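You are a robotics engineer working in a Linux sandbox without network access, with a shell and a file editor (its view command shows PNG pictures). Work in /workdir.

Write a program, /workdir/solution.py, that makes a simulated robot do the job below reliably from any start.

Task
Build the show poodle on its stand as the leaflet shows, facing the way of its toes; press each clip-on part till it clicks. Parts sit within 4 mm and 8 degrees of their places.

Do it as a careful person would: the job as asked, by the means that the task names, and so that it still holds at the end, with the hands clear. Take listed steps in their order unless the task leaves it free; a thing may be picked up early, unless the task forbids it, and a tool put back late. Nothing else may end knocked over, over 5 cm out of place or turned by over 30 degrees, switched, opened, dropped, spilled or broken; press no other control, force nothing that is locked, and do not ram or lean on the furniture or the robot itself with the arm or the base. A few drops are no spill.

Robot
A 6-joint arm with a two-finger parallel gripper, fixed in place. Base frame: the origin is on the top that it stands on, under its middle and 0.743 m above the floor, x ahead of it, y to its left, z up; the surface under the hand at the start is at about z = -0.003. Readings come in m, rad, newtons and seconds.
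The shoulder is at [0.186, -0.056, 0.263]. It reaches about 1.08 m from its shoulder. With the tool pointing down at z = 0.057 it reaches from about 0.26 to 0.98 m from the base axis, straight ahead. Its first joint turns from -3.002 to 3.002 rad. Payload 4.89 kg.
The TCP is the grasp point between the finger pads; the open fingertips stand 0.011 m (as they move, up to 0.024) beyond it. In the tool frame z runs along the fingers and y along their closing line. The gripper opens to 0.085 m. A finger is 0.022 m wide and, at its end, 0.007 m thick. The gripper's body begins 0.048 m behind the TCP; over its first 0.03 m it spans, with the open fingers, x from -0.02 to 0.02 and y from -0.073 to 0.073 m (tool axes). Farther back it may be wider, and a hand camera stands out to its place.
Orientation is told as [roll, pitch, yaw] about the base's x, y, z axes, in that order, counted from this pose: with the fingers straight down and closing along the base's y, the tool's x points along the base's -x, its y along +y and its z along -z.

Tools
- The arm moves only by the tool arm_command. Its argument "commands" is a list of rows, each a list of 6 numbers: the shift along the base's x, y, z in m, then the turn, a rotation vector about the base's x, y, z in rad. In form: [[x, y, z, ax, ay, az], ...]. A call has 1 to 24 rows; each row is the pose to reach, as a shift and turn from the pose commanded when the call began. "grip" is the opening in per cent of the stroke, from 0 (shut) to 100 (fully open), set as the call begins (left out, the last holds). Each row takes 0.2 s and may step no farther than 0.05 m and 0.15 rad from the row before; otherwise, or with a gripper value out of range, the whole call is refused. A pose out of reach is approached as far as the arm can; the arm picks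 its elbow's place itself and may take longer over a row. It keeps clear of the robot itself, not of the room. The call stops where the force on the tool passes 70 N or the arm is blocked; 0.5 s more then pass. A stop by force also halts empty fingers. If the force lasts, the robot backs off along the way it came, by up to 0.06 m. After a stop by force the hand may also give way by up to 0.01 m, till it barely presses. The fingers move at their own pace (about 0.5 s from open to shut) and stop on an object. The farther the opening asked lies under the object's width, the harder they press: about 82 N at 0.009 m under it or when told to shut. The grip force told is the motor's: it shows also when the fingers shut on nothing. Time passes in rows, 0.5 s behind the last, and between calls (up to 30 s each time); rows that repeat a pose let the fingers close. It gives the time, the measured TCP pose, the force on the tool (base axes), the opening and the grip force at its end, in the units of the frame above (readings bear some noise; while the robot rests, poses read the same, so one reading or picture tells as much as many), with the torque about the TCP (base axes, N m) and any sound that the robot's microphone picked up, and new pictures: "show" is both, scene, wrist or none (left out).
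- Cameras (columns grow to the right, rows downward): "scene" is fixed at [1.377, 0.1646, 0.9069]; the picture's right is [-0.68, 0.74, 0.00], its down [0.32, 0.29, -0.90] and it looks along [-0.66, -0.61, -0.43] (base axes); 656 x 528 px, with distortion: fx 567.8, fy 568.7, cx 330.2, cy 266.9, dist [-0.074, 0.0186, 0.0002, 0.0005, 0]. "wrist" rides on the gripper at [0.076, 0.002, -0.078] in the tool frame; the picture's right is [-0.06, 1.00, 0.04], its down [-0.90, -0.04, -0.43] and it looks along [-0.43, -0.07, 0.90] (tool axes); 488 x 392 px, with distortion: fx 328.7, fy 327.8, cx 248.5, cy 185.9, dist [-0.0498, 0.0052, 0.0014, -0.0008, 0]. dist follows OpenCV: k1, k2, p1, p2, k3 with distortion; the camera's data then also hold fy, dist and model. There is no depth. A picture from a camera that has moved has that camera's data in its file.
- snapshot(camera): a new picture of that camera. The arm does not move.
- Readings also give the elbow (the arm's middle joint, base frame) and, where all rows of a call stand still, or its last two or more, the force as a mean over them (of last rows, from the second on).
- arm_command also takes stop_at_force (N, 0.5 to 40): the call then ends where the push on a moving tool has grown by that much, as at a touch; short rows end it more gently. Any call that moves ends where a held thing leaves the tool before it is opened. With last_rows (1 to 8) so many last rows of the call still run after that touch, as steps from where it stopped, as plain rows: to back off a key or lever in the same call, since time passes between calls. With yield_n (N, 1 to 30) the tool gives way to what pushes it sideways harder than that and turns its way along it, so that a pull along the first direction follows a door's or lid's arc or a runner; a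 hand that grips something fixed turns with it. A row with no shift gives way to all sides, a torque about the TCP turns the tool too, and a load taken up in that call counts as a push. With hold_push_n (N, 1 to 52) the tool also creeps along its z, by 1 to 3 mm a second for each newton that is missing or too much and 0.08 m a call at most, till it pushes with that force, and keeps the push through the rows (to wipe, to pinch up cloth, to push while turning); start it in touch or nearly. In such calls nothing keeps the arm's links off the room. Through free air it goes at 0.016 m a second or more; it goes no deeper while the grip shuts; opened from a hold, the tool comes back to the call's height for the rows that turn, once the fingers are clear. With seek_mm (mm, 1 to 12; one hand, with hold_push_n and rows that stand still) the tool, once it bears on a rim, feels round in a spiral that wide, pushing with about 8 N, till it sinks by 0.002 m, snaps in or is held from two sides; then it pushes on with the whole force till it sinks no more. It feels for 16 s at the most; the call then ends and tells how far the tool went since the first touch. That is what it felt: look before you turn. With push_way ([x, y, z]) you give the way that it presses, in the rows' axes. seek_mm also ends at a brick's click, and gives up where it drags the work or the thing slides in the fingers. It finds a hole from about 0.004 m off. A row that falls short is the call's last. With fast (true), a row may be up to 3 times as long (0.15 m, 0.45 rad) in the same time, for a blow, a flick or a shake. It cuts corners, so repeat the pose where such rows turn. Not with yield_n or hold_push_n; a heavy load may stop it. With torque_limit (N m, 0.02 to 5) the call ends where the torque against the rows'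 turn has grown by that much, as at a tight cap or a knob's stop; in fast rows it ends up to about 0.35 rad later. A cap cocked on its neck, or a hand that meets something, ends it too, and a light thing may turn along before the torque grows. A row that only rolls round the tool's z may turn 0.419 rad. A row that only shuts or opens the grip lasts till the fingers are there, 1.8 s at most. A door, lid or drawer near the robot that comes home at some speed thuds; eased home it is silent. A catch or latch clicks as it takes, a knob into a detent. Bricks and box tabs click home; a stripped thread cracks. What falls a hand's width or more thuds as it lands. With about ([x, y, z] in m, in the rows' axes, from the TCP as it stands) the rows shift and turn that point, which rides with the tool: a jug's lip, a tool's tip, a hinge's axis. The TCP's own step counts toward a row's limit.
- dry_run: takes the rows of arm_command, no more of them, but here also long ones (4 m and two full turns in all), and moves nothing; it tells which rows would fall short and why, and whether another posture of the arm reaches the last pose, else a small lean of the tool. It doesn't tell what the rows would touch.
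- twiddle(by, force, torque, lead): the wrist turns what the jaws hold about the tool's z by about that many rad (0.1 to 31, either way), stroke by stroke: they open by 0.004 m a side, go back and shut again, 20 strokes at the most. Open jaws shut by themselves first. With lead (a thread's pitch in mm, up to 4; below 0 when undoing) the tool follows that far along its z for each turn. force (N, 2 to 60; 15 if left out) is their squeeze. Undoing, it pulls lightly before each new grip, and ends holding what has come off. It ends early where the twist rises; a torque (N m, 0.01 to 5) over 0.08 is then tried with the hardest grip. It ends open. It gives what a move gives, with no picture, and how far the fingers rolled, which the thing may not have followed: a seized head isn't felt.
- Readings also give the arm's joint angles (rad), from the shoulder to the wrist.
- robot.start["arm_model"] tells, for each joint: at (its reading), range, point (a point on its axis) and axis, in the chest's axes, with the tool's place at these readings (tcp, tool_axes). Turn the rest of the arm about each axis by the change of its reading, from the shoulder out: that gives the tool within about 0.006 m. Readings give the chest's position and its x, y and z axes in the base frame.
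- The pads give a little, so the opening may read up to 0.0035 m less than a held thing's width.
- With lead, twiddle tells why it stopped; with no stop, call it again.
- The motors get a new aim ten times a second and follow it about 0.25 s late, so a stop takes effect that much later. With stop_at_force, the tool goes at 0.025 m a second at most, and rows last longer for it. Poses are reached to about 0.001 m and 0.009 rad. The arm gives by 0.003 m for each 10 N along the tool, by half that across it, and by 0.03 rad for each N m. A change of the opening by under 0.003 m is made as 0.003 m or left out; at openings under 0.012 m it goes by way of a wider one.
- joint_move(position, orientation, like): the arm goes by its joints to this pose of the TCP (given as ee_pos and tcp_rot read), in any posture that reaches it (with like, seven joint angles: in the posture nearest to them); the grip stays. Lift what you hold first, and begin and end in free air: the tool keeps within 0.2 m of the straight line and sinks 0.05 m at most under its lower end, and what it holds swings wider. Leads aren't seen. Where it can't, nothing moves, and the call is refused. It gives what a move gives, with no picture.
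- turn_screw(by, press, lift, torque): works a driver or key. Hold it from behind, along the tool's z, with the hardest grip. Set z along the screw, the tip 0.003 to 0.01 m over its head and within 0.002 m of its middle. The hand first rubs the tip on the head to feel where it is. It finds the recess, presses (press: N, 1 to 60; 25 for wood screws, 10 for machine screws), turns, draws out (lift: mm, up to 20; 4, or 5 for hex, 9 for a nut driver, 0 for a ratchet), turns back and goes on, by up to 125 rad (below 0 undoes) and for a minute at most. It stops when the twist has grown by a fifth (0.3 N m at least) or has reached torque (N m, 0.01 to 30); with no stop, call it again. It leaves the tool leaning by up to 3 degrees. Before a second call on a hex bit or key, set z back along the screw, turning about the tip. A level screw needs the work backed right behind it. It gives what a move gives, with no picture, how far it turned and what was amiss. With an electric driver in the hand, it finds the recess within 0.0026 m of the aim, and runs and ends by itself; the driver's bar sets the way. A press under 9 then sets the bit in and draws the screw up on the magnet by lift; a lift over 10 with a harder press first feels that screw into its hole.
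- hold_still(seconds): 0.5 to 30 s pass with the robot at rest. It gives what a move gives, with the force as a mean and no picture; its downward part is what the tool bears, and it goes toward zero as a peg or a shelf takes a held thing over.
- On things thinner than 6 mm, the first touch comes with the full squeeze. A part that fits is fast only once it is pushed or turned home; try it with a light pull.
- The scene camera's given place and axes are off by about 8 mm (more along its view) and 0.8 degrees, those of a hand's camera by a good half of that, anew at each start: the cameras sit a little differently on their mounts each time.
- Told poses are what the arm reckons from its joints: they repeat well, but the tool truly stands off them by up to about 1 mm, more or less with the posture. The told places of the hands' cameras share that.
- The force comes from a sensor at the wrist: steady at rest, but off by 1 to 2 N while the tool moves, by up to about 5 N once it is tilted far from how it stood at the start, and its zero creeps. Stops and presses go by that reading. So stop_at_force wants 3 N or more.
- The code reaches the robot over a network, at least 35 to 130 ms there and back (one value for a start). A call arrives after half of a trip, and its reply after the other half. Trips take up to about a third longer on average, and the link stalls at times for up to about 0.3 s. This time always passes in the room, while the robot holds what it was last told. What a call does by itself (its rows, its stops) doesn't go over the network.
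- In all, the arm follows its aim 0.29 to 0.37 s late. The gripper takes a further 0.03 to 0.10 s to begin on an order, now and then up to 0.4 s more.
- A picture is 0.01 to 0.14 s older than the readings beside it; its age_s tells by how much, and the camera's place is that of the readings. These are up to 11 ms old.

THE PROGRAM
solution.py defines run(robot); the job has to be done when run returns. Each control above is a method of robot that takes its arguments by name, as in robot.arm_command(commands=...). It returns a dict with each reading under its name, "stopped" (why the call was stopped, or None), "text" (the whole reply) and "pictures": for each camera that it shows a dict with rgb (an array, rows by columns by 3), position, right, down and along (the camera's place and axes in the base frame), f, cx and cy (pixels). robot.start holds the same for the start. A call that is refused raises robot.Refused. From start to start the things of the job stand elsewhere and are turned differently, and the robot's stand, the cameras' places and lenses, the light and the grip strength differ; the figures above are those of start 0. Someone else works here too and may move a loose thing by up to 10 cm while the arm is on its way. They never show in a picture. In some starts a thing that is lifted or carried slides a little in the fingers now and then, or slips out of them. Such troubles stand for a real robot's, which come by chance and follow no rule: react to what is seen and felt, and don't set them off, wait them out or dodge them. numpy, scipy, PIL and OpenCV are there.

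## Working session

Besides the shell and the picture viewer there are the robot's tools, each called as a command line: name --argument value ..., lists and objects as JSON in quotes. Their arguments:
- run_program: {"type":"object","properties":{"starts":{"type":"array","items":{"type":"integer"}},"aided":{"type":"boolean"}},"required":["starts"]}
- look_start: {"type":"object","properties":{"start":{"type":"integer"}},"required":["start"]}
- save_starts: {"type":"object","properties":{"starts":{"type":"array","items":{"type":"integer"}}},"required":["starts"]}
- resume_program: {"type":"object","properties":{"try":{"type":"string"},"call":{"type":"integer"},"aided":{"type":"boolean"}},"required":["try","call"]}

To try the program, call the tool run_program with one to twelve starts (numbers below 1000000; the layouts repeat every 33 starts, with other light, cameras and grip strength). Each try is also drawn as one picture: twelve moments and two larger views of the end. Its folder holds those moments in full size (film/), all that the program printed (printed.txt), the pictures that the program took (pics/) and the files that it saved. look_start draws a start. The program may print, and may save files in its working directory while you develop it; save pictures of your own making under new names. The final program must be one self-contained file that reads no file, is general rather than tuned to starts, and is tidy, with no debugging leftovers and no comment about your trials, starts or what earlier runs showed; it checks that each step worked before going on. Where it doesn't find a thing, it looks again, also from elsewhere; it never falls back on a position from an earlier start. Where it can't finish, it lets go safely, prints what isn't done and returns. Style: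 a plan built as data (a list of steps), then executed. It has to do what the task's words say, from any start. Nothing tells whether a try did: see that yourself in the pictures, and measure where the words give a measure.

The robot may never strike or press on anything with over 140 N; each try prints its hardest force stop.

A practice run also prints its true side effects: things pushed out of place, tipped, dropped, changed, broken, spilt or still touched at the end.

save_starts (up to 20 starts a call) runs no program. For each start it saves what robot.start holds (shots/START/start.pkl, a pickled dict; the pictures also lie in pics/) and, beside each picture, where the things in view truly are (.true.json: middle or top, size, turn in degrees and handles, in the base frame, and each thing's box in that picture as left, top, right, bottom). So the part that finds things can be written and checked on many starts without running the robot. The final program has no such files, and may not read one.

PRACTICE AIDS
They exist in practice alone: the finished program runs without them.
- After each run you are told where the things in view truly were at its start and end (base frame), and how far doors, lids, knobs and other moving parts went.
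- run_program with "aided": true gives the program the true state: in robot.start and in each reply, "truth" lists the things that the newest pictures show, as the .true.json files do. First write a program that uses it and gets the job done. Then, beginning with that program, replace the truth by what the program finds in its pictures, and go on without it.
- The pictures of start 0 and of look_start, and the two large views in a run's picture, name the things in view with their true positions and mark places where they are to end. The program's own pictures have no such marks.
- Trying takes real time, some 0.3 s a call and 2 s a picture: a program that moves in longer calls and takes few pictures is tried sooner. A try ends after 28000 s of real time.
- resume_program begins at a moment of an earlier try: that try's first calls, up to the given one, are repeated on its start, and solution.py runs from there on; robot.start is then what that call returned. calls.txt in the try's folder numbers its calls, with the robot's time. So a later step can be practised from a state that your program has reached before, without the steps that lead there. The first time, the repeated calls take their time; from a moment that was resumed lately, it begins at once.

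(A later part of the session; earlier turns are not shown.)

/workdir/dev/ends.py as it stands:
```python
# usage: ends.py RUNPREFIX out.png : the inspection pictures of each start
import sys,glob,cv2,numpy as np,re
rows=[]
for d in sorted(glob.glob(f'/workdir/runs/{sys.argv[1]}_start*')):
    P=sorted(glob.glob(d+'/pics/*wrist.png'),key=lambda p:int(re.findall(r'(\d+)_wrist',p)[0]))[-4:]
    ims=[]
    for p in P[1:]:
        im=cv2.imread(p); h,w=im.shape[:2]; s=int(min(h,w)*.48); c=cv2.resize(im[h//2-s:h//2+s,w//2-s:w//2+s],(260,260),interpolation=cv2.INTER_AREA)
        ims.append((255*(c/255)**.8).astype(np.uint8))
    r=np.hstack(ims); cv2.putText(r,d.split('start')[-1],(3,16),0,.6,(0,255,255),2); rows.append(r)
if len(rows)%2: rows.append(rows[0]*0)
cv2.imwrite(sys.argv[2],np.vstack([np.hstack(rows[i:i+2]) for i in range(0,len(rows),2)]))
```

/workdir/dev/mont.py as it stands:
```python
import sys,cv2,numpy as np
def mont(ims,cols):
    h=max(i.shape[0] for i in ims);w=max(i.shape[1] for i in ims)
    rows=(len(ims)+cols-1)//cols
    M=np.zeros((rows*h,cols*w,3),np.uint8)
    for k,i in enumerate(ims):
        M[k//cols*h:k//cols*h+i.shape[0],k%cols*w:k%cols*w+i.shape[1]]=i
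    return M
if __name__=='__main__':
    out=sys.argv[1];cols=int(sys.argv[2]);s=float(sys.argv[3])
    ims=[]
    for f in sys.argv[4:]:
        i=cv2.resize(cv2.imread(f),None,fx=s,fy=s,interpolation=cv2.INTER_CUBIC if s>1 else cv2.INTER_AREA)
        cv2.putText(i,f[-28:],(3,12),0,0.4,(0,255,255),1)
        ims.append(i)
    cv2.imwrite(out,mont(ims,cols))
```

run_program --starts '[3048,3049,3050,3051,3052,3053,3054,3057,3059,3060,3061,3062]'

```text
start 3048: the program ran to its end; ended at 1964 s after 1150 calls; force stops 0; side effects: none; picture: runs/058_start3048/film.png
truly, at the start (base frame, m): poodle stand middle [0.315, -0.573, 0.031], turned 107.0 degrees; ankle cuff middle [0.35, -0.747, 0.013], turned 145.0 degrees; ankle cuff middle [0.321, -0.862, 0.013], turned 90.0 degrees; ankle cuff middle [0.315, -0.79, 0.013], turned 93.0 degrees; ankle cuff middle [0.305, -0.734, 0.013], turned 144.0 degrees; poodle body middle [0.463, -0.802, 0.052], turned -130.0 degrees; poodle neck middle [0.406, -0.212, 0.02], turned 153.0 degrees; mane ring middle [0.499, -0.218, 0.011], turned -5.0 degrees; model collar middle [0.487, -0.306, 0.005], turned -149.0 degrees; foreleg middle [0.218, -0.759, 0.011], turned -29.0 degrees; foreleg middle [0.239, -0.844, 0.01], turned 12.0 degrees; hind leg middle [0.17, -0.823, 0.006], turned 54.0 degrees; hind leg middle [0.201, -0.935, 0.011], turned -167.0 degrees; poodle head middle [0.382, -0.319, 0.024], turned -70.0 degrees; poodle ear middle [0.213, -0.288, 0.004], turned -177.0 degrees; poodle ear middle [0.289, -0.234, 0.011], turned 40.0 degrees
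truly, at the end (base frame, m): poodle stand middle [0.315, -0.573, 0.031], turned 107.0 degrees; ankle cuff middle [0.284, -0.528, 0.036], turned 101.0 degrees; ankle cuff middle [0.317, -0.519, 0.036], turned 51.0 degrees; ankle cuff middle [0.346, -0.619, 0.036], turned 27.0 degrees; ankle cuff middle [0.314, -0.628, 0.036], turned 162.0 degrees; poodle body middle [0.314, -0.572, 0.164], turned 106.0 degrees; poodle neck middle [0.299, -0.521, 0.183], turned 94.0 degrees; mane ring middle [0.3, -0.521, 0.174], turned -11.0 degrees; model collar middle [0.3, -0.52, 0.19], turned -164.0 degrees; foreleg middle [0.284, -0.528, 0.085], turned -12.0 degrees; foreleg middle [0.317, -0.518, 0.085], turned -110.0 degrees; hind leg middle [0.314, -0.628, 0.085], turned -4.0 degrees; hind leg middle [0.346, -0.619, 0.085], turned -66.0 degrees; poodle head middle [0.295, -0.506, 0.228], turned 106.0 degrees; poodle ear middle [0.266, -0.53, 0.225], turned -165.0 degrees; poodle ear middle [0.332, -0.511, 0.224], turned -134.0 degrees
The poodle is built, and every clip-on part has clicked.

start 3049: the program ran to its end; ended at 2028 s after 1205 calls; force stops 0; side effects: none; picture: runs/058_start3049/film.png
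truly, at the start (base frame, m): poodle stand middle [0.576, -0.21, 0.028], turned 116.0 degrees; ankle cuff middle [0.918, -0.483, 0.004], turned -97.0 degrees; ankle cuff middle [0.801, -0.406, 0.011], turned 20.0 degrees; ankle cuff middle [0.763, -0.36, 0.011], turned -108.0 degrees; ankle cuff middle [0.39, 0.06, 0.011], turned 21.0 degrees; poodle body middle [0.854, -0.341, 0.052], turned -59.0 degrees; poodle neck middle [0.569, 0.224, 0.01], turned 59.0 degrees; mane ring middle [0.47, 0.183, 0.008], turned -32.0 degrees; model collar middle [0.464, 0.107, 0.003], turned -100.0 degrees; foreleg middle [0.687, -0.439, 0.007], turned 144.0 degrees; foreleg middle [0.767, -0.531, 0.009], turned 45.0 degrees; hind leg middle [0.66, -0.51, 0.003], turned -2.0 degrees; hind leg middle [0.633, -0.57, 0.004], turned -139.0 degrees; poodle head middle [0.536, 0.037, 0.022], turned -132.0 degrees; poodle ear middle [0.537, -0.092, 0.001], turned 25.0 degrees; poodle ear middle [0.409, -0.012, 0.016], turned -66.0 degrees
truly, at the end (base frame, m): poodle stand middle [0.576, -0.21, 0.028], turned 116.0 degrees; ankle cuff middle [0.538, -0.171, 0.034], turned 139.0 degrees; ankle cuff middle [0.569, -0.156, 0.034], turned 12.0 degrees; ankle cuff middle [0.614, -0.249, 0.034], turned -158.0 degrees; ankle cuff middle [0.584, -0.263, 0.034], turned 94.0 degrees; poodle body middle [0.575, -0.209, 0.16], turned 115.0 degrees; mane ring middle [0.552, -0.16, 0.17], turned -75.0 degrees; model collar middle [0.551, -0.159, 0.185], turned 166.0 degrees; foreleg middle [0.539, -0.17, 0.082], turned 6.0 degrees; foreleg middle [0.569, -0.156, 0.082], turned -76.0 degrees; hind leg middle [0.614, -0.249, 0.082], turned -35.0 degrees; poodle head middle [0.546, -0.147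, 0.223], turned 115.0 degrees; poodle ear middle [0.583, -0.146, 0.22], turned 8.0 degrees; poodle ear middle [0.522, -0.175, 0.22], turned -75.0 degrees; topknot middle [0.552, -0.161, 0.25], turned 81.0 degrees; poodle tail middle [0.603, -0.268, 0.181], turned -19.0 degrees
The poodle is built, and every clip-on part has clicked.

start 3050: the program ran to its end; ended at 1561 s after 806 calls; force stops 0; side effects: none; picture: runs/058_start3050/film.png
truly, at the start (base frame, m): poodle stand middle [0.462, -0.512, 0.035], turned -2.0 degrees; ankle cuff middle [0.545, -0.834, 0.016], turned -33.0 degrees; ankle cuff middle [0.472, -0.848, 0.016], turned -179.0 degrees; ankle cuff middle [0.406, -0.849, 0.016], turned -180.0 degrees; ankle cuff middle [0.326, -0.845, 0.016], turned -42.0 degrees; poodle body middle [0.481, -0.7, 0.064], turned 12.0 degrees; poodle neck middle [0.411, -0.256, 0.023], turned 4.0 degrees; mane ring middle [0.619, -0.248, 0.013], turned -59.0 degrees; model collar middle [0.618, -0.315, 0.007], turned -167.0 degrees; foreleg middle [0.267, -0.764, 0.003], turned -32.0 degrees; foreleg middle [0.282, -0.912, 0.003], turned -16.0 degrees; hind leg middle [0.245, -0.91, 0.007], turned 163.0 degrees; hind leg middle [0.266, -0.838, 0.007], turned 138.0 degrees; poodle head middle [0.499, -0.305, 0.028], turned 124.0 degrees; poodle ear middle [0.328, -0.21, 0.005], turned 54.0 degrees; poodle ear middle [0.424, -0.297, 0.021], turned -157.0 degrees
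truly, at the end (base frame, m): poodle stand middle [0.462, -0.512, 0.035], turned -2.0 degrees; ankle cuff middle [0.52, -0.533, 0.041], turned 120.0 degrees; ankle cuff middle [0.521, -0.495, 0.041], turned 164.0 degrees; ankle cuff middle [0.403, -0.528, 0.041], turned 153.0 degrees; ankle cuff middle [0.405, -0.49, 0.041], turned 36.0 degrees; poodle body middle [0.41, -0.715, 0.064], turned 23.0 degrees; poodle neck middle [0.411, -0.256, 0.023], turned 4.0 degrees; mane ring middle [0.619, -0.248, 0.013], turned -59.0 degrees; model collar middle [0.618, -0.315, 0.007], turned -167.0 degrees; foreleg middle [0.22, -0.727, 0.003], turned -8.0 degrees; foreleg middle [0.521, -0.495, 0.095], turned 44.0 degrees; hind leg middle [0.403, -0.529, 0.095], turned 107.0 degrees; hind leg middle [0.405, -0.491, 0.095], turned -154.0 degrees; poodle head middle [0.499, -0.305, 0.028], turned 124.0 degrees; poodle ear middle [0.328, -0.21, 0.005], turned 54.0 degrees; poodle ear middle [0.424, -0.297, 0.021], turned -157.0 degrees
Not done: no foreleg was found; still to be fitted: foreleg, body, neck, mane ring, collar, head, ear, ear, topknot, tail, pompom

start 3051: the program ran to its end; ended at 1859 s after 1093 calls; force stops 0; side effects: none; picture: runs/058_start3051/film.png
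truly, at the start (base frame, m): poodle stand middle [0.412, -0.495, 0.036], turned 108.0 degrees; ankle cuff middle [0.455, -0.843, 0.019], turned -130.0 degrees; ankle cuff middle [0.431, -0.775, 0.019], turned 1.0 degrees; ankle cuff middle [0.428, -0.694, 0.019], turned 26.0 degrees; ankle cuff middle [0.46, -0.638, 0.019], turned 125.0 degrees; poodle body middle [0.545, -0.834, 0.057], turned 121.0 degrees; poodle neck middle [0.364, -0.278, 0.026], turned -123.0 degrees; mane ring middle [0.571, -0.177, 0.016], turned 11.0 degrees; model collar middle [0.547, -0.265, 0.011], turned -114.0 degrees; foreleg middle [0.345, -0.765, 0.041], turned 81.0 degrees; foreleg middle [0.247, -0.801, 0.008], turned -103.0 degrees; hind leg middle [0.264, -0.764, 0.011], turned -177.0 degrees; hind leg middle [0.338, -0.85, 0.019], turned -56.0 degrees; poodle head middle [0.446, -0.314, 0.03], turned 44.0 degrees; poodle ear middle [0.322, -0.174, 0.01], turned 80.0 degrees; poodle ear middle [0.444, -0.195, 0.017], turned 35.0 degrees
truly, at the end (base frame, m): poodle stand middle [0.412, -0.494, 0.036], turned 107.0 degrees; ankle cuff middle [0.413, -0.44, 0.042], turned 111.0 degrees; ankle cuff middle [0.381, -0.45, 0.042], turned -30.0 degrees; ankle cuff middle [0.412, -0.549, 0.042], turned 89.0 degrees; ankle cuff middle [0.444, -0.538, 0.042], turned 164.0 degrees; poodle body middle [0.412, -0.494, 0.167], turned 107.0 degrees; poodle neck middle [0.396, -0.444, 0.186], turned -85.0 degrees; mane ring middle [0.397, -0.444, 0.176], turned 1.0 degrees; model collar middle [0.396, -0.444, 0.192], turned -131.0 degrees; foreleg middle [0.381, -0.45, 0.09], turned 136.0 degrees; foreleg middle [0.413, -0.44, 0.09], turned -105.0 degrees; hind leg middle [0.411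, -0.548, 0.09], turned -164.0 degrees; hind leg middle [0.443, -0.538, 0.09], turned 93.0 degrees; poodle head middle [0.391, -0.429, 0.229], turned 111.0 degrees; poodle ear middle [0.365, -0.455, 0.226], turned -149.0 degrees; poodle ear middle [0.428, -0.431, 0.226], turned 174.0 degrees
The poodle is built, and every clip-on part has clicked.

start 3052: the program ran to its end; ended at 2365 s after 1372 calls; force stops 0; side effects: none; picture: runs/058_start3052/film.png
truly, at the start (base frame, m): poodle stand middle [0.637, -0.018, 0.033], turned -144.0 degrees; ankle cuff middle [0.896, -0.25, 0.015], turned 72.0 degrees; ankle cuff middle [0.966, -0.294, 0.007], turned -135.0 degrees; ankle cuff middle [0.791, -0.174, 0.015], turned 47.0 degrees; ankle cuff middle [0.717, -0.158, 0.015], turned -173.0 degrees; poodle body middle [0.867, -0.087, 0.055], turned -104.0 degrees; poodle neck middle [0.395, 0.189, 0.022], turned 54.0 degrees; mane ring middle [0.408, 0.29, 0.012], turned 68.0 degrees; model collar middle [0.481, 0.285, 0.007], turned 75.0 degrees; foreleg middle [0.752, -0.368, 0.003], turned 105.0 degrees; foreleg middle [0.679, -0.223, 0.011], turned 132.0 degrees; hind leg middle [0.842, -0.303, 0.015], turned 57.0 degrees; hind leg middle [0.72, -0.273, 0.016], turned -86.0 degrees; poodle head middle [0.474, 0.205, 0.027], turned -77.0 degrees; poodle ear middle [0.468, 0.004, 0.005], turned 99.0 degrees; poodle ear middle [0.493, 0.078, 0.013], turned 42.0 degrees
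truly, at the end (base frame, m): poodle stand middle [0.637, -0.018, 0.033], turned -143.0 degrees; ankle cuff middle [0.604, -0.066, 0.039], turned 83.0 degrees; ankle cuff middle [0.582, -0.037, 0.039], turned -172.0 degrees; ankle cuff middle [0.669, 0.029, 0.039], turned 2.0 degrees; ankle cuff middle [0.691, 0.001, 0.039], turned -175.0 degrees; poodle body middle [0.635, -0.019, 0.173], turned -142.0 degrees; mane ring middle [0.592, -0.053, 0.183], turned -73.0 degrees; model collar middle [0.591, -0.052, 0.2], turned 38.0 degrees; foreleg middle [0.582, -0.037, 0.091], turned 25.0 degrees; foreleg middle [0.604, -0.065, 0.091], turned 157.0 degrees; hind leg middle [0.67, 0.029, 0.091], turned 92.0 degrees; hind leg middle [0.691, 0.001, 0.091], turned -39.0 degrees; poodle head middle [0.578, -0.063, 0.24], turned -143.0 degrees; poodle ear middle [0.612, -0.082, 0.237], turned 158.0 degrees; poodle ear middle [0.569, -0.024, 0.237], turned 144.0 degrees; topknot middle [0.59, -0.053, 0.269], turned 93.0 degrees
The poodle is built, and every clip-on part has clicked.

start 3053: the program ran to its end; ended at 1646 s after 992 calls; force stops 0; side effects: none; picture: runs/058_start3053/film.png
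truly, at the start (base frame, m): poodle stand middle [0.347, -0.54, 0.034], turned 23.0 degrees; ankle cuff middle [0.255, -0.885, 0.017], turned 27.0 degrees; ankle cuff middle [0.223, -0.826, 0.017], turned 94.0 degrees; ankle cuff middle [0.302, -0.773, 0.017], turned -5.0 degrees; ankle cuff middle [0.317, -0.73, 0.017], turned -115.0 degrees; poodle body middle [0.374, -0.917, 0.055], turned -86.0 degrees; poodle neck middle [0.315, -0.24, 0.023], turned 25.0 degrees; mane ring middle [0.586, -0.245, 0.006], turned -64.0 degrees; model collar middle [0.349, -0.157, 0.008], turned 0.0 degrees; foreleg middle [0.185, -0.852, 0.039], turned -50.0 degrees; foreleg middle [0.116, -0.747, 0.005], turned -40.0 degrees; hind leg middle [0.174, -0.889, 0.039], turned 118.0 degrees; hind leg middle [0.089, -0.842, 0.009], turned -82.0 degrees; poodle head middle [0.401, -0.255, 0.028], turned -117.0 degrees; poodle ear middle [0.274, -0.384, 0.007], turned 179.0 degrees; poodle ear middle [0.333, -0.194, 0.021], turned 172.0 degrees
truly, at the end (base frame, m): poodle stand middle [0.347, -0.54, 0.034], turned 23.0 degrees; ankle cuff middle [0.402, -0.534, 0.04], turned -5.0 degrees; ankle cuff middle [0.388, -0.503, 0.04], turned 152.0 degrees; ankle cuff middle [0.305, -0.577, 0.04], turned -17.0 degrees; ankle cuff middle [0.292, -0.545, 0.04], turned -78.0 degrees; poodle body middle [0.349, -0.539, 0.169], turned 23.0 degrees; poodle neck middle [0.399, -0.518, 0.188], turned -23.0 degrees; mane ring middle [0.4, -0.517, 0.179], turned -53.0 degrees; model collar middle [0.399, -0.518, 0.194], turned 35.0 degrees; foreleg middle [0.388, -0.503, 0.089], turned -64.0 degrees; foreleg middle [0.402, -0.535, 0.089], turned -16.0 degrees; hind leg middle [0.291, -0.545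, 0.089], turned 57.0 degrees; hind leg middle [0.305, -0.577, 0.089], turned 135.0 degrees; poodle head middle [0.413, -0.512, 0.233], turned 22.0 degrees; poodle ear middle [0.411, -0.55, 0.23], turned 135.0 degrees; poodle ear middle [0.386, -0.485, 0.23], turned 40.0 degrees
The poodle is built, and every clip-on part has clicked.

start 3054: the program ran to its end; ended at 1912 s after 1078 calls; force stops 1, the hardest at 99 N; side effects: none; picture: runs/058_start3054/film.png
truly, at the start (base frame, m): poodle stand middle [0.545, -0.323, 0.032], turned -68.0 degrees; ankle cuff middle [0.704, -0.617, 0.014], turned 105.0 degrees; ankle cuff middle [0.681, -0.575, 0.014], turned 93.0 degrees; ankle cuff middle [0.675, -0.525, 0.014], turned -125.0 degrees; ankle cuff middle [0.634, -0.45, 0.014], turned 5.0 degrees; poodle body middle [0.784, -0.472, 0.054], turned -160.0 degrees; poodle neck middle [0.48, -0.118, 0.021], turned -169.0 degrees; mane ring middle [0.666, 0.087, 0.006], turned 125.0 degrees; model collar middle [0.508, 0.047, 0.005], turned -152.0 degrees; foreleg middle [0.618, -0.559, 0.01], turned -164.0 degrees; foreleg middle [0.643, -0.642, 0.01], turned -8.0 degrees; hind leg middle [0.553, -0.6, 0.011], turned -146.0 degrees; hind leg middle [0.601, -0.509, 0.014], turned 60.0 degrees; poodle head middle [0.516, -0.051, 0.025], turned 140.0 degrees; poodle ear middle [0.666, -0.076, 0.012], turned 122.0 degrees; poodle ear middle [0.439, -0.012, 0.012], turned 168.0 degrees
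truly, at the end (base frame, m): poodle stand middle [0.545, -0.323, 0.032], turned -68.0 degrees; ankle cuff middle [0.549, -0.381, 0.038], turned 114.0 degrees; ankle cuff middle [0.582, -0.367, 0.038], turned 158.0 degrees; ankle cuff middle [0.507, -0.279, 0.038], turned 18.0 degrees; ankle cuff middle [0.54, -0.265, 0.038], turned -45.0 degrees; poodle body middle [0.545, -0.324, 0.172], turned -68.0 degrees; mane ring middle [0.567, -0.377, 0.183], turned 44.0 degrees; model collar middle [0.566, -0.377, 0.199], turned 164.0 degrees; foreleg middle [0.582, -0.367, 0.089], turned 38.0 degrees; foreleg middle [0.549, -0.381, 0.089], turned -54.0 degrees; hind leg middle [0.507, -0.279, 0.089], turned 75.0 degrees; hind leg middle [0.54, -0.265, 0.089], turned -11.0 degrees; poodle head middle [0.572, -0.392, 0.24], turned -68.0 degrees; poodle ear middle [0.533, -0.391, 0.236], turned -35.0 degrees; poodle ear middle [0.6, -0.364, 0.237], turned 96.0 degrees; topknot middle [0.566, -0.377, 0.268], turned 51.0 degrees
The poodle is built, and every clip-on part has clicked.

start 3057: the program ran to its end; ended at 1723 s after 1038 calls; force stops 0; side effects: none; picture: runs/058_start3057/film.png
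truly, at the start (base frame, m): poodle stand middle [0.335, -0.521, 0.029], turned 92.0 degrees; ankle cuff middle [0.303, -0.921, 0.012], turned -92.0 degrees; ankle cuff middle [0.306, -0.824, 0.012], turned -38.0 degrees; ankle cuff middle [0.348, -0.259, 0.012], turned 66.0 degrees; ankle cuff middle [0.336, -0.776, 0.012], turned -53.0 degrees; poodle body middle [0.47, -0.863, 0.049], turned 160.0 degrees; poodle neck middle [0.447, -0.185, 0.019], turned 28.0 degrees; mane ring middle [0.532, -0.237, 0.009], turned -128.0 degrees; model collar middle [0.541, -0.294, 0.004], turned 152.0 degrees; foreleg middle [0.15, -0.848, 0.001], turned -157.0 degrees; foreleg middle [0.319, -0.654, 0.001], turned -5.0 degrees; hind leg middle [0.26, -0.882, 0.033], turned 75.0 degrees; hind leg middle [0.252, -0.807, 0.015], turned -124.0 degrees; poodle head middle [0.425, -0.337, 0.023], turned 105.0 degrees; poodle ear middle [0.307, -0.202, 0.003], turned 179.0 degrees; poodle ear middle [0.479, -0.249, 0.009], turned -71.0 degrees
truly, at the end (base frame, m): poodle stand middle [0.335, -0.519, 0.029], turned 92.0 degrees; ankle cuff middle [0.349, -0.467, 0.034], turned 159.0 degrees; ankle cuff middle [0.316, -0.469, 0.034], turned -76.0 degrees; ankle cuff middle [0.32, -0.571, 0.034], turned 129.0 degrees; ankle cuff middle [0.354, -0.569, 0.034], turned -75.0 degrees; poodle body middle [0.335, -0.518, 0.158], turned 92.0 degrees; poodle neck middle [0.333, -0.466, 0.177], turned 55.0 degrees; mane ring middle [0.333, -0.467, 0.168], turned -99.0 degrees; model collar middle [0.333, -0.467, 0.183], turned 97.0 degrees; foreleg middle [0.349, -0.468, 0.082], turned -8.0 degrees; foreleg middle [0.316, -0.469, 0.082], turned -78.0 degrees; hind leg middle [0.32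, -0.571, 0.082], turned 118.0 degrees; hind leg middle [0.353, -0.57, 0.082], turned 7.0 degrees; poodle head middle [0.333, -0.451, 0.22], turned 91.0 degrees; poodle ear middle [0.366, -0.465, 0.217], turned -165.0 degrees; poodle ear middle [0.3, -0.466, 0.217], turned 104.0 degrees
The poodle is built, and every clip-on part has clicked.

start 3059: the program ran to its end; ended at 2136 s after 1216 calls; force stops 0; side effects: none; picture: runs/058_start3059/film.png
truly, at the start (base frame, m): poodle stand middle [0.409, -0.459, 0.04], turned 88.0 degrees; ankle cuff middle [0.514, -0.86, 0.014], turned 171.0 degrees; ankle cuff middle [0.334, -0.268, 0.022], turned 46.0 degrees; ankle cuff middle [0.448, -0.685, 0.022], turned 40.0 degrees; ankle cuff middle [0.48, -0.717, 0.022], turned 171.0 degrees; poodle body middle [0.554, -0.716, 0.065], turned -73.0 degrees; poodle neck middle [0.426, -0.051, 0.029], turned 44.0 degrees; mane ring middle [0.546, -0.067, 0.011], turned -116.0 degrees; model collar middle [0.334, -0.125, 0.013], turned -105.0 degrees; foreleg middle [0.23, -0.739, 0.01], turned -96.0 degrees; foreleg middle [0.401, -0.788, 0.018], turned -32.0 degrees; hind leg middle [0.372, -0.642, 0.022], turned -90.0 degrees; hind leg middle [0.341, -0.818, 0.013], turned -15.0 degrees; poodle head middle [0.414, -0.176, 0.033], turned -161.0 degrees; poodle ear middle [0.226, -0.191, 0.012], turned -14.0 degrees; poodle ear middle [0.31, -0.22, 0.019], turned 97.0 degrees
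truly, at the end (base frame, m): poodle stand middle [0.409, -0.459, 0.04], turned 88.0 degrees; ankle cuff middle [0.429, -0.404, 0.046], turned 85.0 degrees; ankle cuff middle [0.388, -0.513, 0.046], turned -8.0 degrees; ankle cuff middle [0.424, -0.515, 0.046], turned 52.0 degrees; ankle cuff middle [0.392, -0.403, 0.046], turned 146.0 degrees; poodle body middle [0.409, -0.457, 0.18], turned 88.0 degrees; mane ring middle [0.41, -0.401, 0.191], turned -58.0 degrees; model collar middle [0.41, -0.401, 0.207], turned -146.0 degrees; foreleg middle [0.393, -0.403, 0.097], turned -46.0 degrees; foreleg middle [0.429, -0.405, 0.097], turned 26.0 degrees; hind leg middle [0.389, -0.513, 0.097], turned 17.0 degrees; hind leg middle [0.425, -0.515, 0.097], turned 93.0 degrees; poodle head middle [0.411, -0.384, 0.247], turned 88.0 degrees; poodle ear middle [0.375, -0.399, 0.244], turned -17.0 degrees; poodle ear middle [0.447, -0.401, 0.244], turned -169.0 degrees; topknot middle [0.411, -0.4, 0.276], turned -120.0 degrees
The poodle is built, and every clip-on part has clicked.

start 3060: the program ran to its end; ended at 1916 s after 1176 calls; force stops 0; side effects: none; picture: runs/058_start3060/film.png
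truly, at the start (base frame, m): poodle stand middle [0.621, -0.134, 0.028], turned 4.0 degrees; ankle cuff middle [0.811, -0.417, 0.011], turned 50.0 degrees; ankle cuff middle [0.855, -0.354, 0.011], turned -56.0 degrees; ankle cuff middle [0.782, -0.329, 0.011], turned 74.0 degrees; ankle cuff middle [0.753, -0.276, 0.011], turned 173.0 degrees; poodle body middle [0.891, -0.273, 0.052], turned 116.0 degrees; poodle neck middle [0.475, -0.015, 0.018], turned -63.0 degrees; mane ring middle [0.541, 0.229, 0.009], turned 91.0 degrees; model collar middle [0.584, 0.127, 0.004], turned 107.0 degrees; foreleg middle [0.725, -0.486, 0.0], turned -63.0 degrees; foreleg middle [0.668, -0.271, 0.0], turned -19.0 degrees; hind leg middle [0.761, -0.394, 0.011], turned 42.0 degrees; hind leg middle [0.656, -0.44, 0.004], turned -80.0 degrees; poodle head middle [0.479, 0.081, 0.022], turned 142.0 degrees; poodle ear middle [0.361, -0.005, 0.002], turned 172.0 degrees; poodle ear middle [0.434, 0.029, 0.016], turned -19.0 degrees
truly, at the end (base frame, m): poodle stand middle [0.62, -0.134, 0.028], turned 4.0 degrees; ankle cuff middle [0.67, -0.114, 0.034], turned 135.0 degrees; ankle cuff middle [0.672, -0.147, 0.034], turned 5.0 degrees; ankle cuff middle [0.57, -0.154, 0.034], turned -107.0 degrees; ankle cuff middle [0.568, -0.122, 0.034], turned 141.0 degrees; poodle body middle [0.621, -0.134, 0.159], turned 4.0 degrees; mane ring middle [0.673, -0.131, 0.168], turned 8.0 degrees; model collar middle [0.673, -0.13, 0.184], turned -6.0 degrees; foreleg middle [0.67, -0.114, 0.082], turned 77.0 degrees; foreleg middle [0.673, -0.147, 0.082], turned 60.0 degrees; hind leg middle [0.57, -0.154, 0.082], turned -107.0 degrees; hind leg middle [0.568, -0.121, 0.082],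 turned 130.0 degrees; poodle head middle [0.688, -0.129, 0.221], turned 5.0 degrees; poodle ear middle [0.676, -0.164, 0.218], turned 115.0 degrees; poodle ear middle [0.671, -0.097, 0.218], turned 18.0 degrees; topknot middle [0.674, -0.131, 0.248], turned 102.0 degrees
The poodle is built, and every clip-on part has clicked.

start 3061: the program ran to its end; ended at 1966 s after 1143 calls; force stops 0; side effects: none; picture: runs/058_start3061/film.png
truly, at the start (base frame, m): poodle stand middle [0.506, -0.432, 0.038], turned 101.0 degrees; ankle cuff middle [0.71, -0.717, 0.019], turned 122.0 degrees; ankle cuff middle [0.528, -0.779, 0.019], turned -178.0 degrees; ankle cuff middle [0.531, -0.045, 0.019], turned 51.0 degrees; ankle cuff middle [0.67, -0.6, 0.019], turned -164.0 degrees; poodle body middle [0.641, -0.821, 0.061], turned -83.0 degrees; poodle neck middle [0.616, -0.059, 0.018], turned 176.0 degrees; mane ring middle [0.368, -0.068, 0.016], turned -164.0 degrees; model collar middle [0.423, -0.182, 0.01], turned -94.0 degrees; foreleg middle [0.463, -0.728, 0.017], turned 69.0 degrees; foreleg middle [0.482, -0.592, 0.016], turned -59.0 degrees; hind leg middle [0.414, -0.719, 0.01], turned 102.0 degrees; hind leg middle [0.43, -0.843, 0.01], turned -180.0 degrees; poodle head middle [0.549, -0.185, 0.031], turned -48.0 degrees; poodle ear middle [0.273, -0.212, 0.008], turned -70.0 degrees; poodle ear middle [0.514, -0.237, 0.024], turned 66.0 degrees
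truly, at the end (base frame, m): poodle stand middle [0.506, -0.432, 0.038], turned 101.0 degrees; ankle cuff middle [0.513, -0.371, 0.044], turned -37.0 degrees; ankle cuff middle [0.476, -0.378, 0.044], turned -172.0 degrees; ankle cuff middle [0.499, -0.492, 0.044], turned -12.0 degrees; ankle cuff middle [0.535, -0.484, 0.044], turned -127.0 degrees; poodle body middle [0.505, -0.429, 0.185], turned 101.0 degrees; poodle neck middle [0.494, -0.371, 0.207], turned 104.0 degrees; mane ring middle [0.493, -0.371, 0.196], turned -139.0 degrees; model collar middle [0.494, -0.37, 0.213], turned -69.0 degrees; foreleg middle [0.513, -0.371, 0.098], turned -31.0 degrees; foreleg middle [0.476, -0.378, 0.098], turned -7.0 degrees; hind leg middle [0.499, -0.492, 0.098], turned -48.0 degrees; hind leg middle [0.536, -0.485, 0.098], turned 44.0 degrees; poodle head middle [0.49, -0.354, 0.256], turned 101.0 degrees; poodle ear middle [0.531, -0.364, 0.252], turned 169.0 degrees; poodle ear middle [0.456, -0.378, 0.252], turned 75.0 degrees
The poodle is built, and every clip-on part has clicked.

start 3062: the program ran to its end; ended at 2133 s after 1213 calls; force stops 0; side effects: none; picture: runs/058_start3062/film.png
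truly, at the start (base frame, m): poodle stand middle [0.566, -0.378, 0.032], turned -13.0 degrees; ankle cuff middle [0.66, -0.695, 0.013], turned 94.0 degrees; ankle cuff middle [0.534, -0.191, 0.013], turned -9.0 degrees; ankle cuff middle [0.565, -0.591, 0.013], turned -141.0 degrees; ankle cuff middle [0.643, -0.579, 0.013], turned -133.0 degrees; poodle body middle [0.722, -0.617, 0.057], turned 93.0 degrees; poodle neck middle [0.443, -0.101, 0.02], turned -119.0 degrees; mane ring middle [0.435, -0.006, 0.01], turned -119.0 degrees; model collar middle [0.496, 0.023, 0.004], turned -59.0 degrees; foreleg middle [0.319, -0.673, 0.001], turned 88.0 degrees; foreleg middle [0.47, -0.669, 0.006], turned 150.0 degrees; hind leg middle [0.411, -0.632, 0.004], turned -117.0 degrees; hind leg middle [0.54, -0.755, 0.014], turned 175.0 degrees; poodle head middle [0.569, -0.062, 0.025], turned -12.0 degrees; poodle ear middle [0.292, -0.133, 0.002], turned -175.0 degrees; poodle ear middle [0.617, -0.143, 0.01], turned 170.0 degrees
truly, at the end (base frame, m): poodle stand middle [0.561, -0.376, 0.032], turned -14.0 degrees; ankle cuff middle [0.612, -0.407, 0.037], turned 152.0 degrees; ankle cuff middle [0.511, -0.344, 0.037], turned -17.0 degrees; ankle cuff middle [0.502, -0.38, 0.037], turned 171.0 degrees; ankle cuff middle [0.621, -0.371, 0.037], turned -62.0 degrees; poodle body middle [0.563, -0.376, 0.175], turned -14.0 degrees; mane ring middle [0.621, -0.391, 0.186], turned -122.0 degrees; model collar middle [0.619, -0.39, 0.203], turned -61.0 degrees; foreleg middle [0.621, -0.371, 0.09], turned 56.0 degrees; foreleg middle [0.612, -0.407, 0.09], turned 128.0 degrees; hind leg middle [0.511, -0.344, 0.09], turned 27.0 degrees; poodle head middle [0.635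, -0.394, 0.244], turned -14.0 degrees; poodle ear middle [0.628, -0.354, 0.241], turned 180.0 degrees; poodle ear middle [0.61, -0.426, 0.24], turned -164.0 degrees; topknot middle [0.619, -0.39, 0.273], turned 150.0 degrees; poodle tail middle [0.494, -0.358, 0.198], turned -65.0 degrees
The poodle is built, and every clip-on part has clicked.
```

```bash
cd /workdir && cp solution.py /tmp/solution_058.py && python3 dev/ends.py 058 /tmp/ends.png; ls runs/058_start3050 runs/058_start3050/pics | head -30; ls runs/058_start3050/pics | wc -l; cat runs/058_start3050/printed.txt | tail -5
```

```text
runs/058_start3050:
calls.txt
film
film.png
pics
printed.txt
solution.py

runs/058_start3050/pics:
000_scene.json
000_scene.png
000_wrist.json
000_wrist.png
001_wrist.json
001_wrist.png
007_wrist.json
007_wrist.png
010_wrist.json
010_wrist.png
016_wrist.json
016_wrist.png
019_wrist.json
019_wrist.png
024_wrist.json
024_wrist.png
028_wrist.json
028_wrist.png
031_wrist.json
031_wrist.png
035_wrist.json
352
Not done: no foreleg was found; still to be fitted: foreleg, body, neck, mane ring, collar, head, ear, ear, topknot, tail, pompom
```

View /tmp/ends.png

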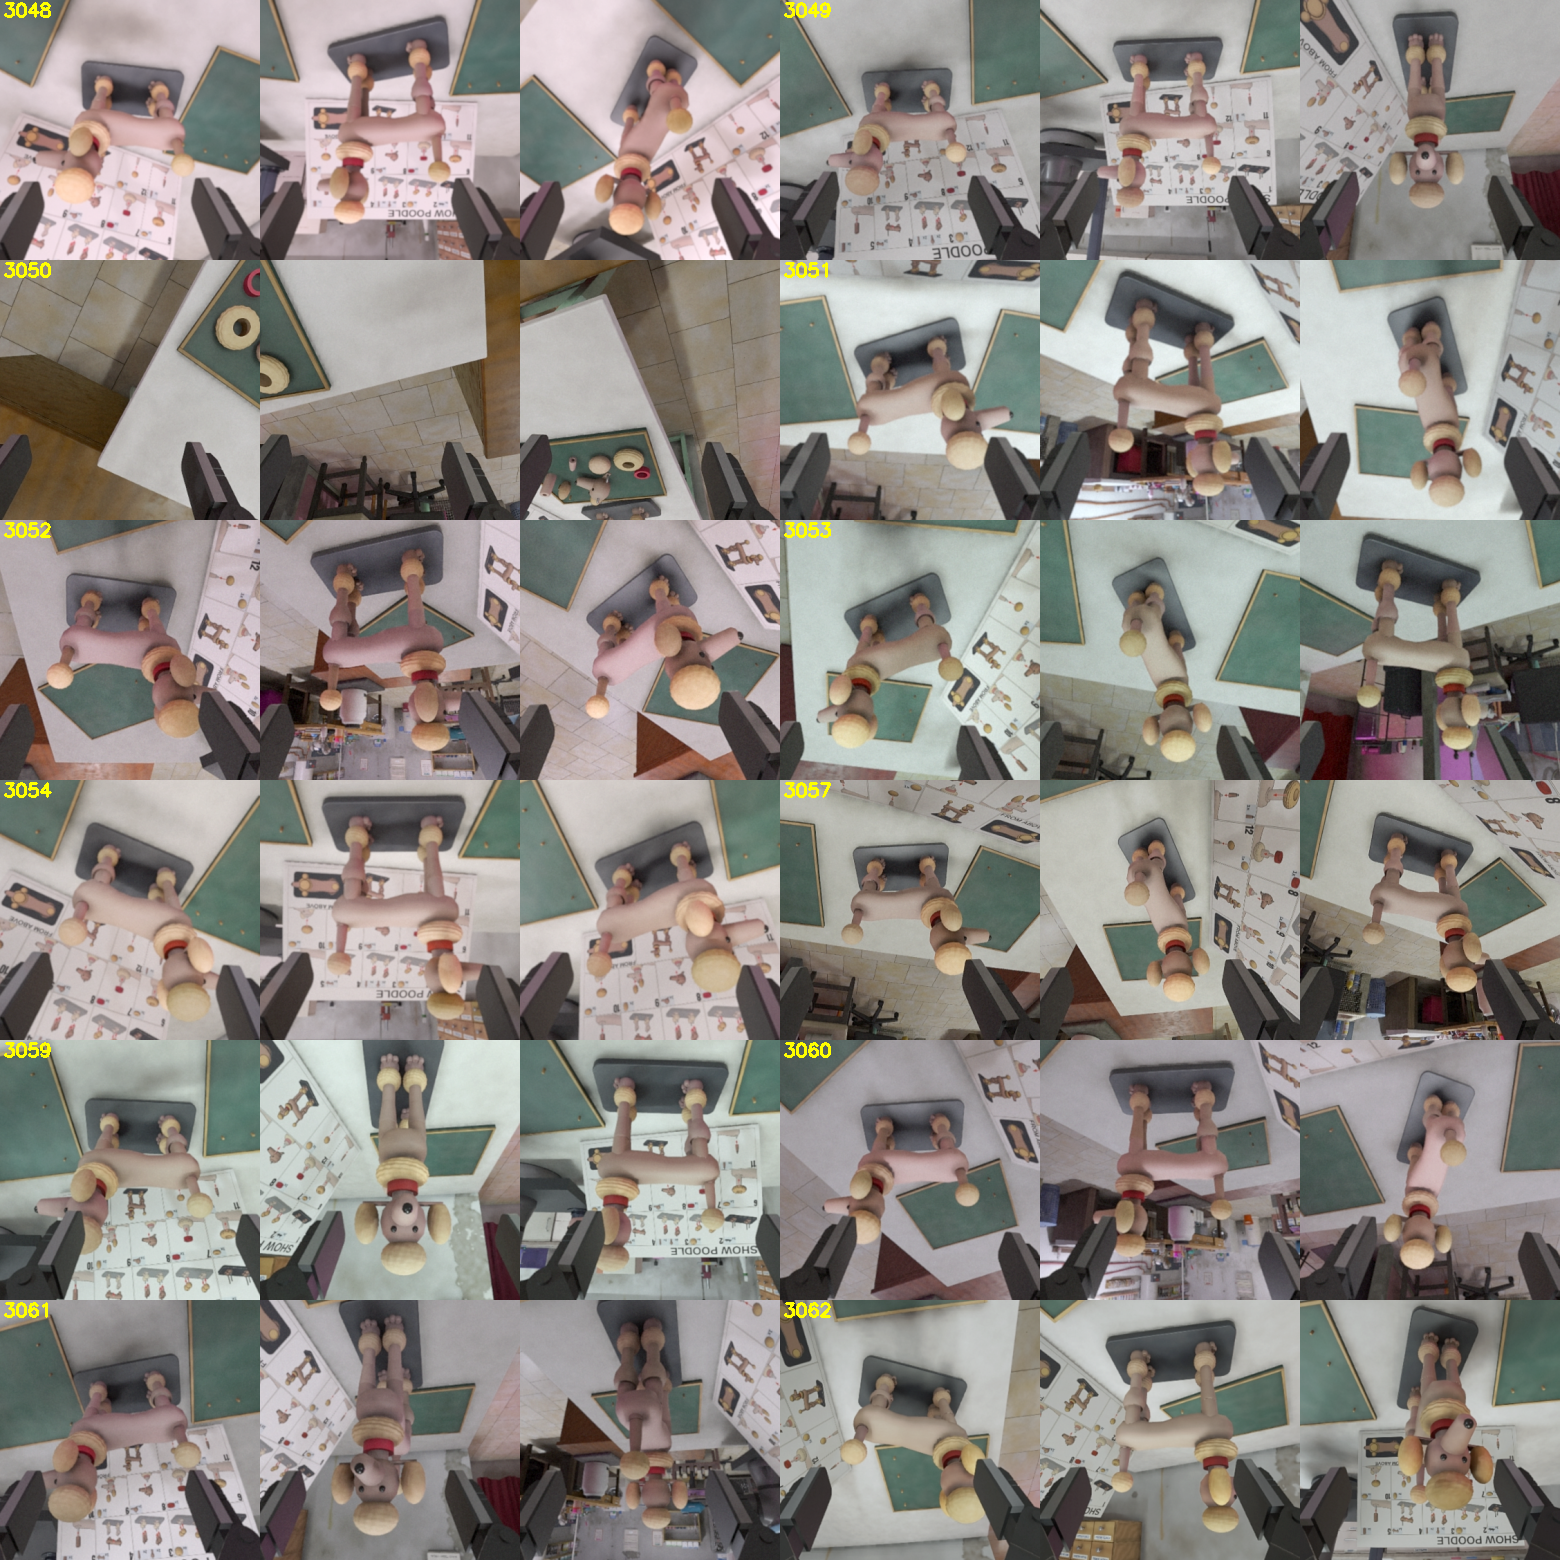

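View /workdir/runs/058_start3050/film.png

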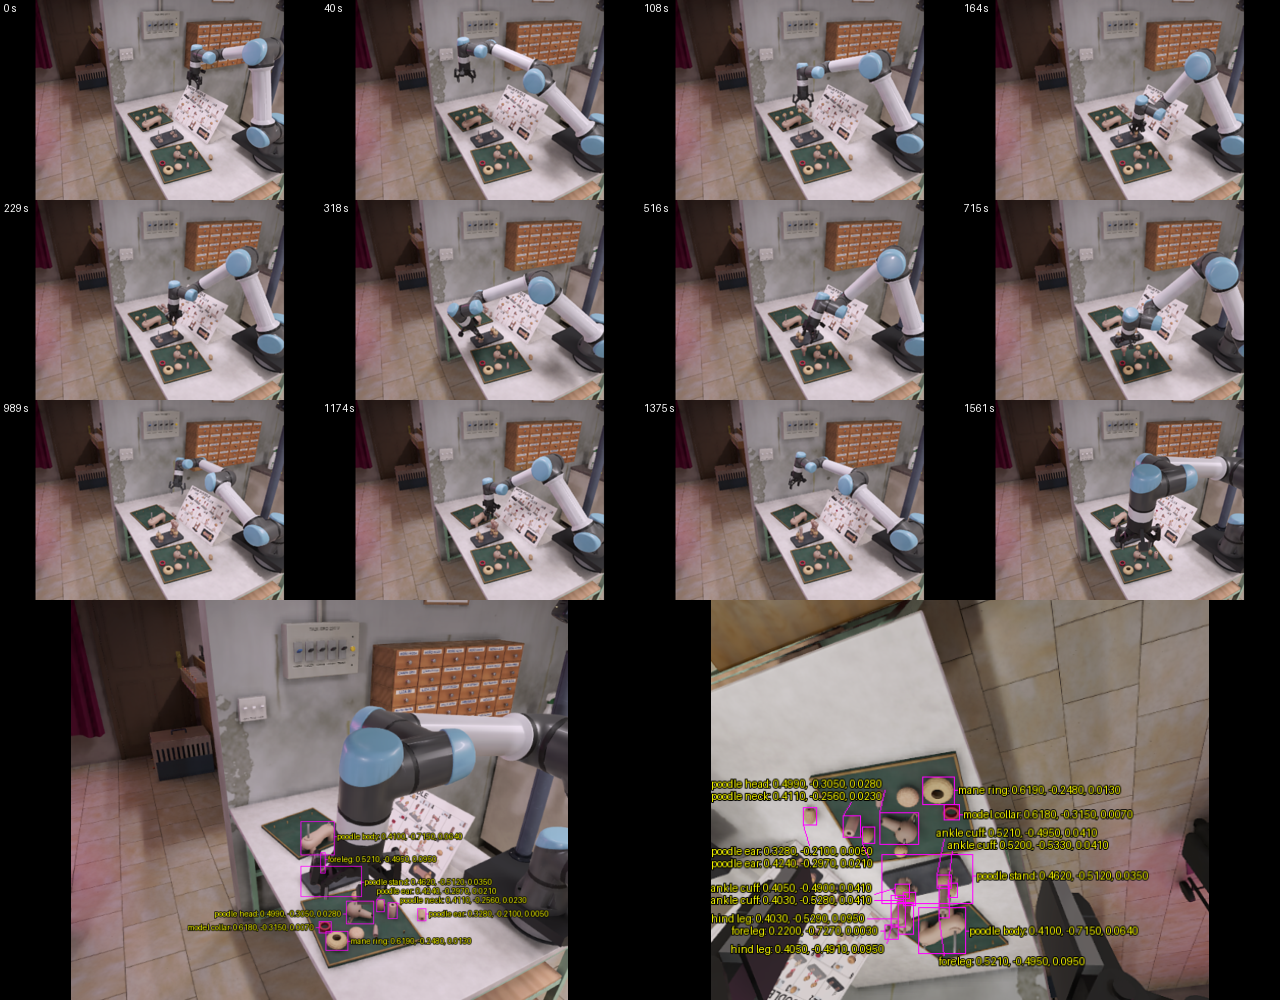

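```bash
cd /workdir && cat dev/sheet.py && cat dev/rawpics.py && head -5 runs/058_start3050/calls.txt | cut -c1-300 && grep -n -i "stop" runs/058_start3054/calls.txt | grep -v stop_at_force | cut -c1-300 | head
```

```text
import sys,glob,os,cv2; sys.path.insert(0,'/workdir/dev')
from mont import mont
run,a,b,step=sys.argv[1],*map(int,sys.argv[2:5])
fs=sorted(glob.glob(f'/workdir/runs/{run}/pics/*_wrist.png'),key=lambda f:int(os.path.basename(f).split('_')[0]))
fs=[f for f in fs if a<=int(os.path.basename(f).split('_')[0])<=b][::step]
ims=[]
for f in fs[:36]:
    i=cv2.resize(cv2.imread(f),None,fx=.5,fy=.5,interpolation=cv2.INTER_AREA); cv2.putText(i,os.path.basename(f).split('_')[0],(3,14),0,.5,(0,255,255)); ims.append(i)
print(len(fs)); cv2.imwrite('/tmp/m.png',mont(ims,6))
# views from a run's pics folder
def rawviews(run,cam=None):
    cam=cam or Camera(); V={}
    for f in sorted(glob.glob(f'/workdir/runs/{run}/pics/*_wrist.json'),key=lambda f:int(os.path.basename(f).split('_')[0])):
        n=int(os.path.basename(f).split('_')[0]); V[n]=f
    def get(n):
        p=json.load(open(V[n])); p['rgb']=cv2.imread(V[n][:-4]+'png')[...,::-1]; v=View(p,cam); v.n=n; return v
    return V,get
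def seeing(run,point,maxd=0.5):
    V,get=rawviews(run); out=[]
    for n,f in V.items():
        p=json.load(open(f)); d=np.array(point)-p['position']; l=np.array([d@p['right'],d@p['down'],d@p['along']])
        if l[2]>0 and length(d)<maxd and abs(l[0]/l[2])<.6 and abs(l[1]/l[2])<.5: out.append((n,round(length(d),2),round(float(np.hypot(*l[:2])/l[2]),2)))
    return out
def cropat(v,point,r=40,k=4):
    c=v.project(np.array(point)[None])[0]; M=np.array([[k,0,k*(r-c[0])],[0,k,k*(r-c[1])]])
    im=cv2.warpAffine((255*(v.rgb.clip(0,255)/255)**.8)[...,::-1].astype(np.uint8),M,(2*r*k,2*r*k),flags=cv2.INTER_CUBIC); cv2.putText(im,str(v.n),(3,14),0,.5,(0,255,255)); return im
def replay(run):
    "builder after a survey replayed from the run's pictures"
    st=startof(run); b=Builder(Fake(st)); V,get0=rawviews(run,b.arm.camera); it=iter([n for n in V if n>1])
    def get(n,gap=STROKE):
        v=get0(n); v.tool=v.told@b.arm.mount.inverse(); v.add_screen(fingers(v.tool,gap))
        if b.room.leaflet: v.add_screen(b.room.leaflet)
        return v
    b.lookout.from_above=lambda *a: [get(next(it))]
    b.arm.look=lambda t,d,c,*a,**k: [get(next(it)) for _ in range(c)]
    b.arm.rise=lambda *a: None
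    b.lookout.survey([s.kind for s in PLAN])
    return b,V,get

def startof(run):
    f=f'/workdir/runs/{run}/state0.pkl'
    return pickle.load(open(f,'rb'))['start'] if os.path.exists(f) else pickle.load(open(f'/workdir/shots/{run.split("start")[1]}/start.pkl','rb'))
def allruns():
    R={}
    for d in sorted(glob.glob('/workdir/runs/0*')):
        n=os.path.basename(d); k=int(n.split('start')[1])
        if n>'019' and len(glob.glob(d+'/pics/*.png'))>16 and (os.path.exists(d+'/state0.pkl') or not os.path.exists(d+'/log.pkl')) and os.path.exists(d+'/pics/001_wrist.png'): R[k]=n
    return [R[k] for k in sorted(R)]
def replayed(run):
    b=getstate(run,'replay'); V,get0=rawviews(run,b.arm.camera)
    def get(n,gap=STROKE):
        v=get0(n); v.tool=v.told@b.arm.mount.inverse(); v.add_screen(fingers(v.tool,gap)); v.add_screen(b.room.leaflet); return v
    return b,V,get
1 0.1 s snapshot
2 1.6 s arm_command
3 1.8 s dry_run
4 6.8 s arm_command
5 8.3 s arm_command
```

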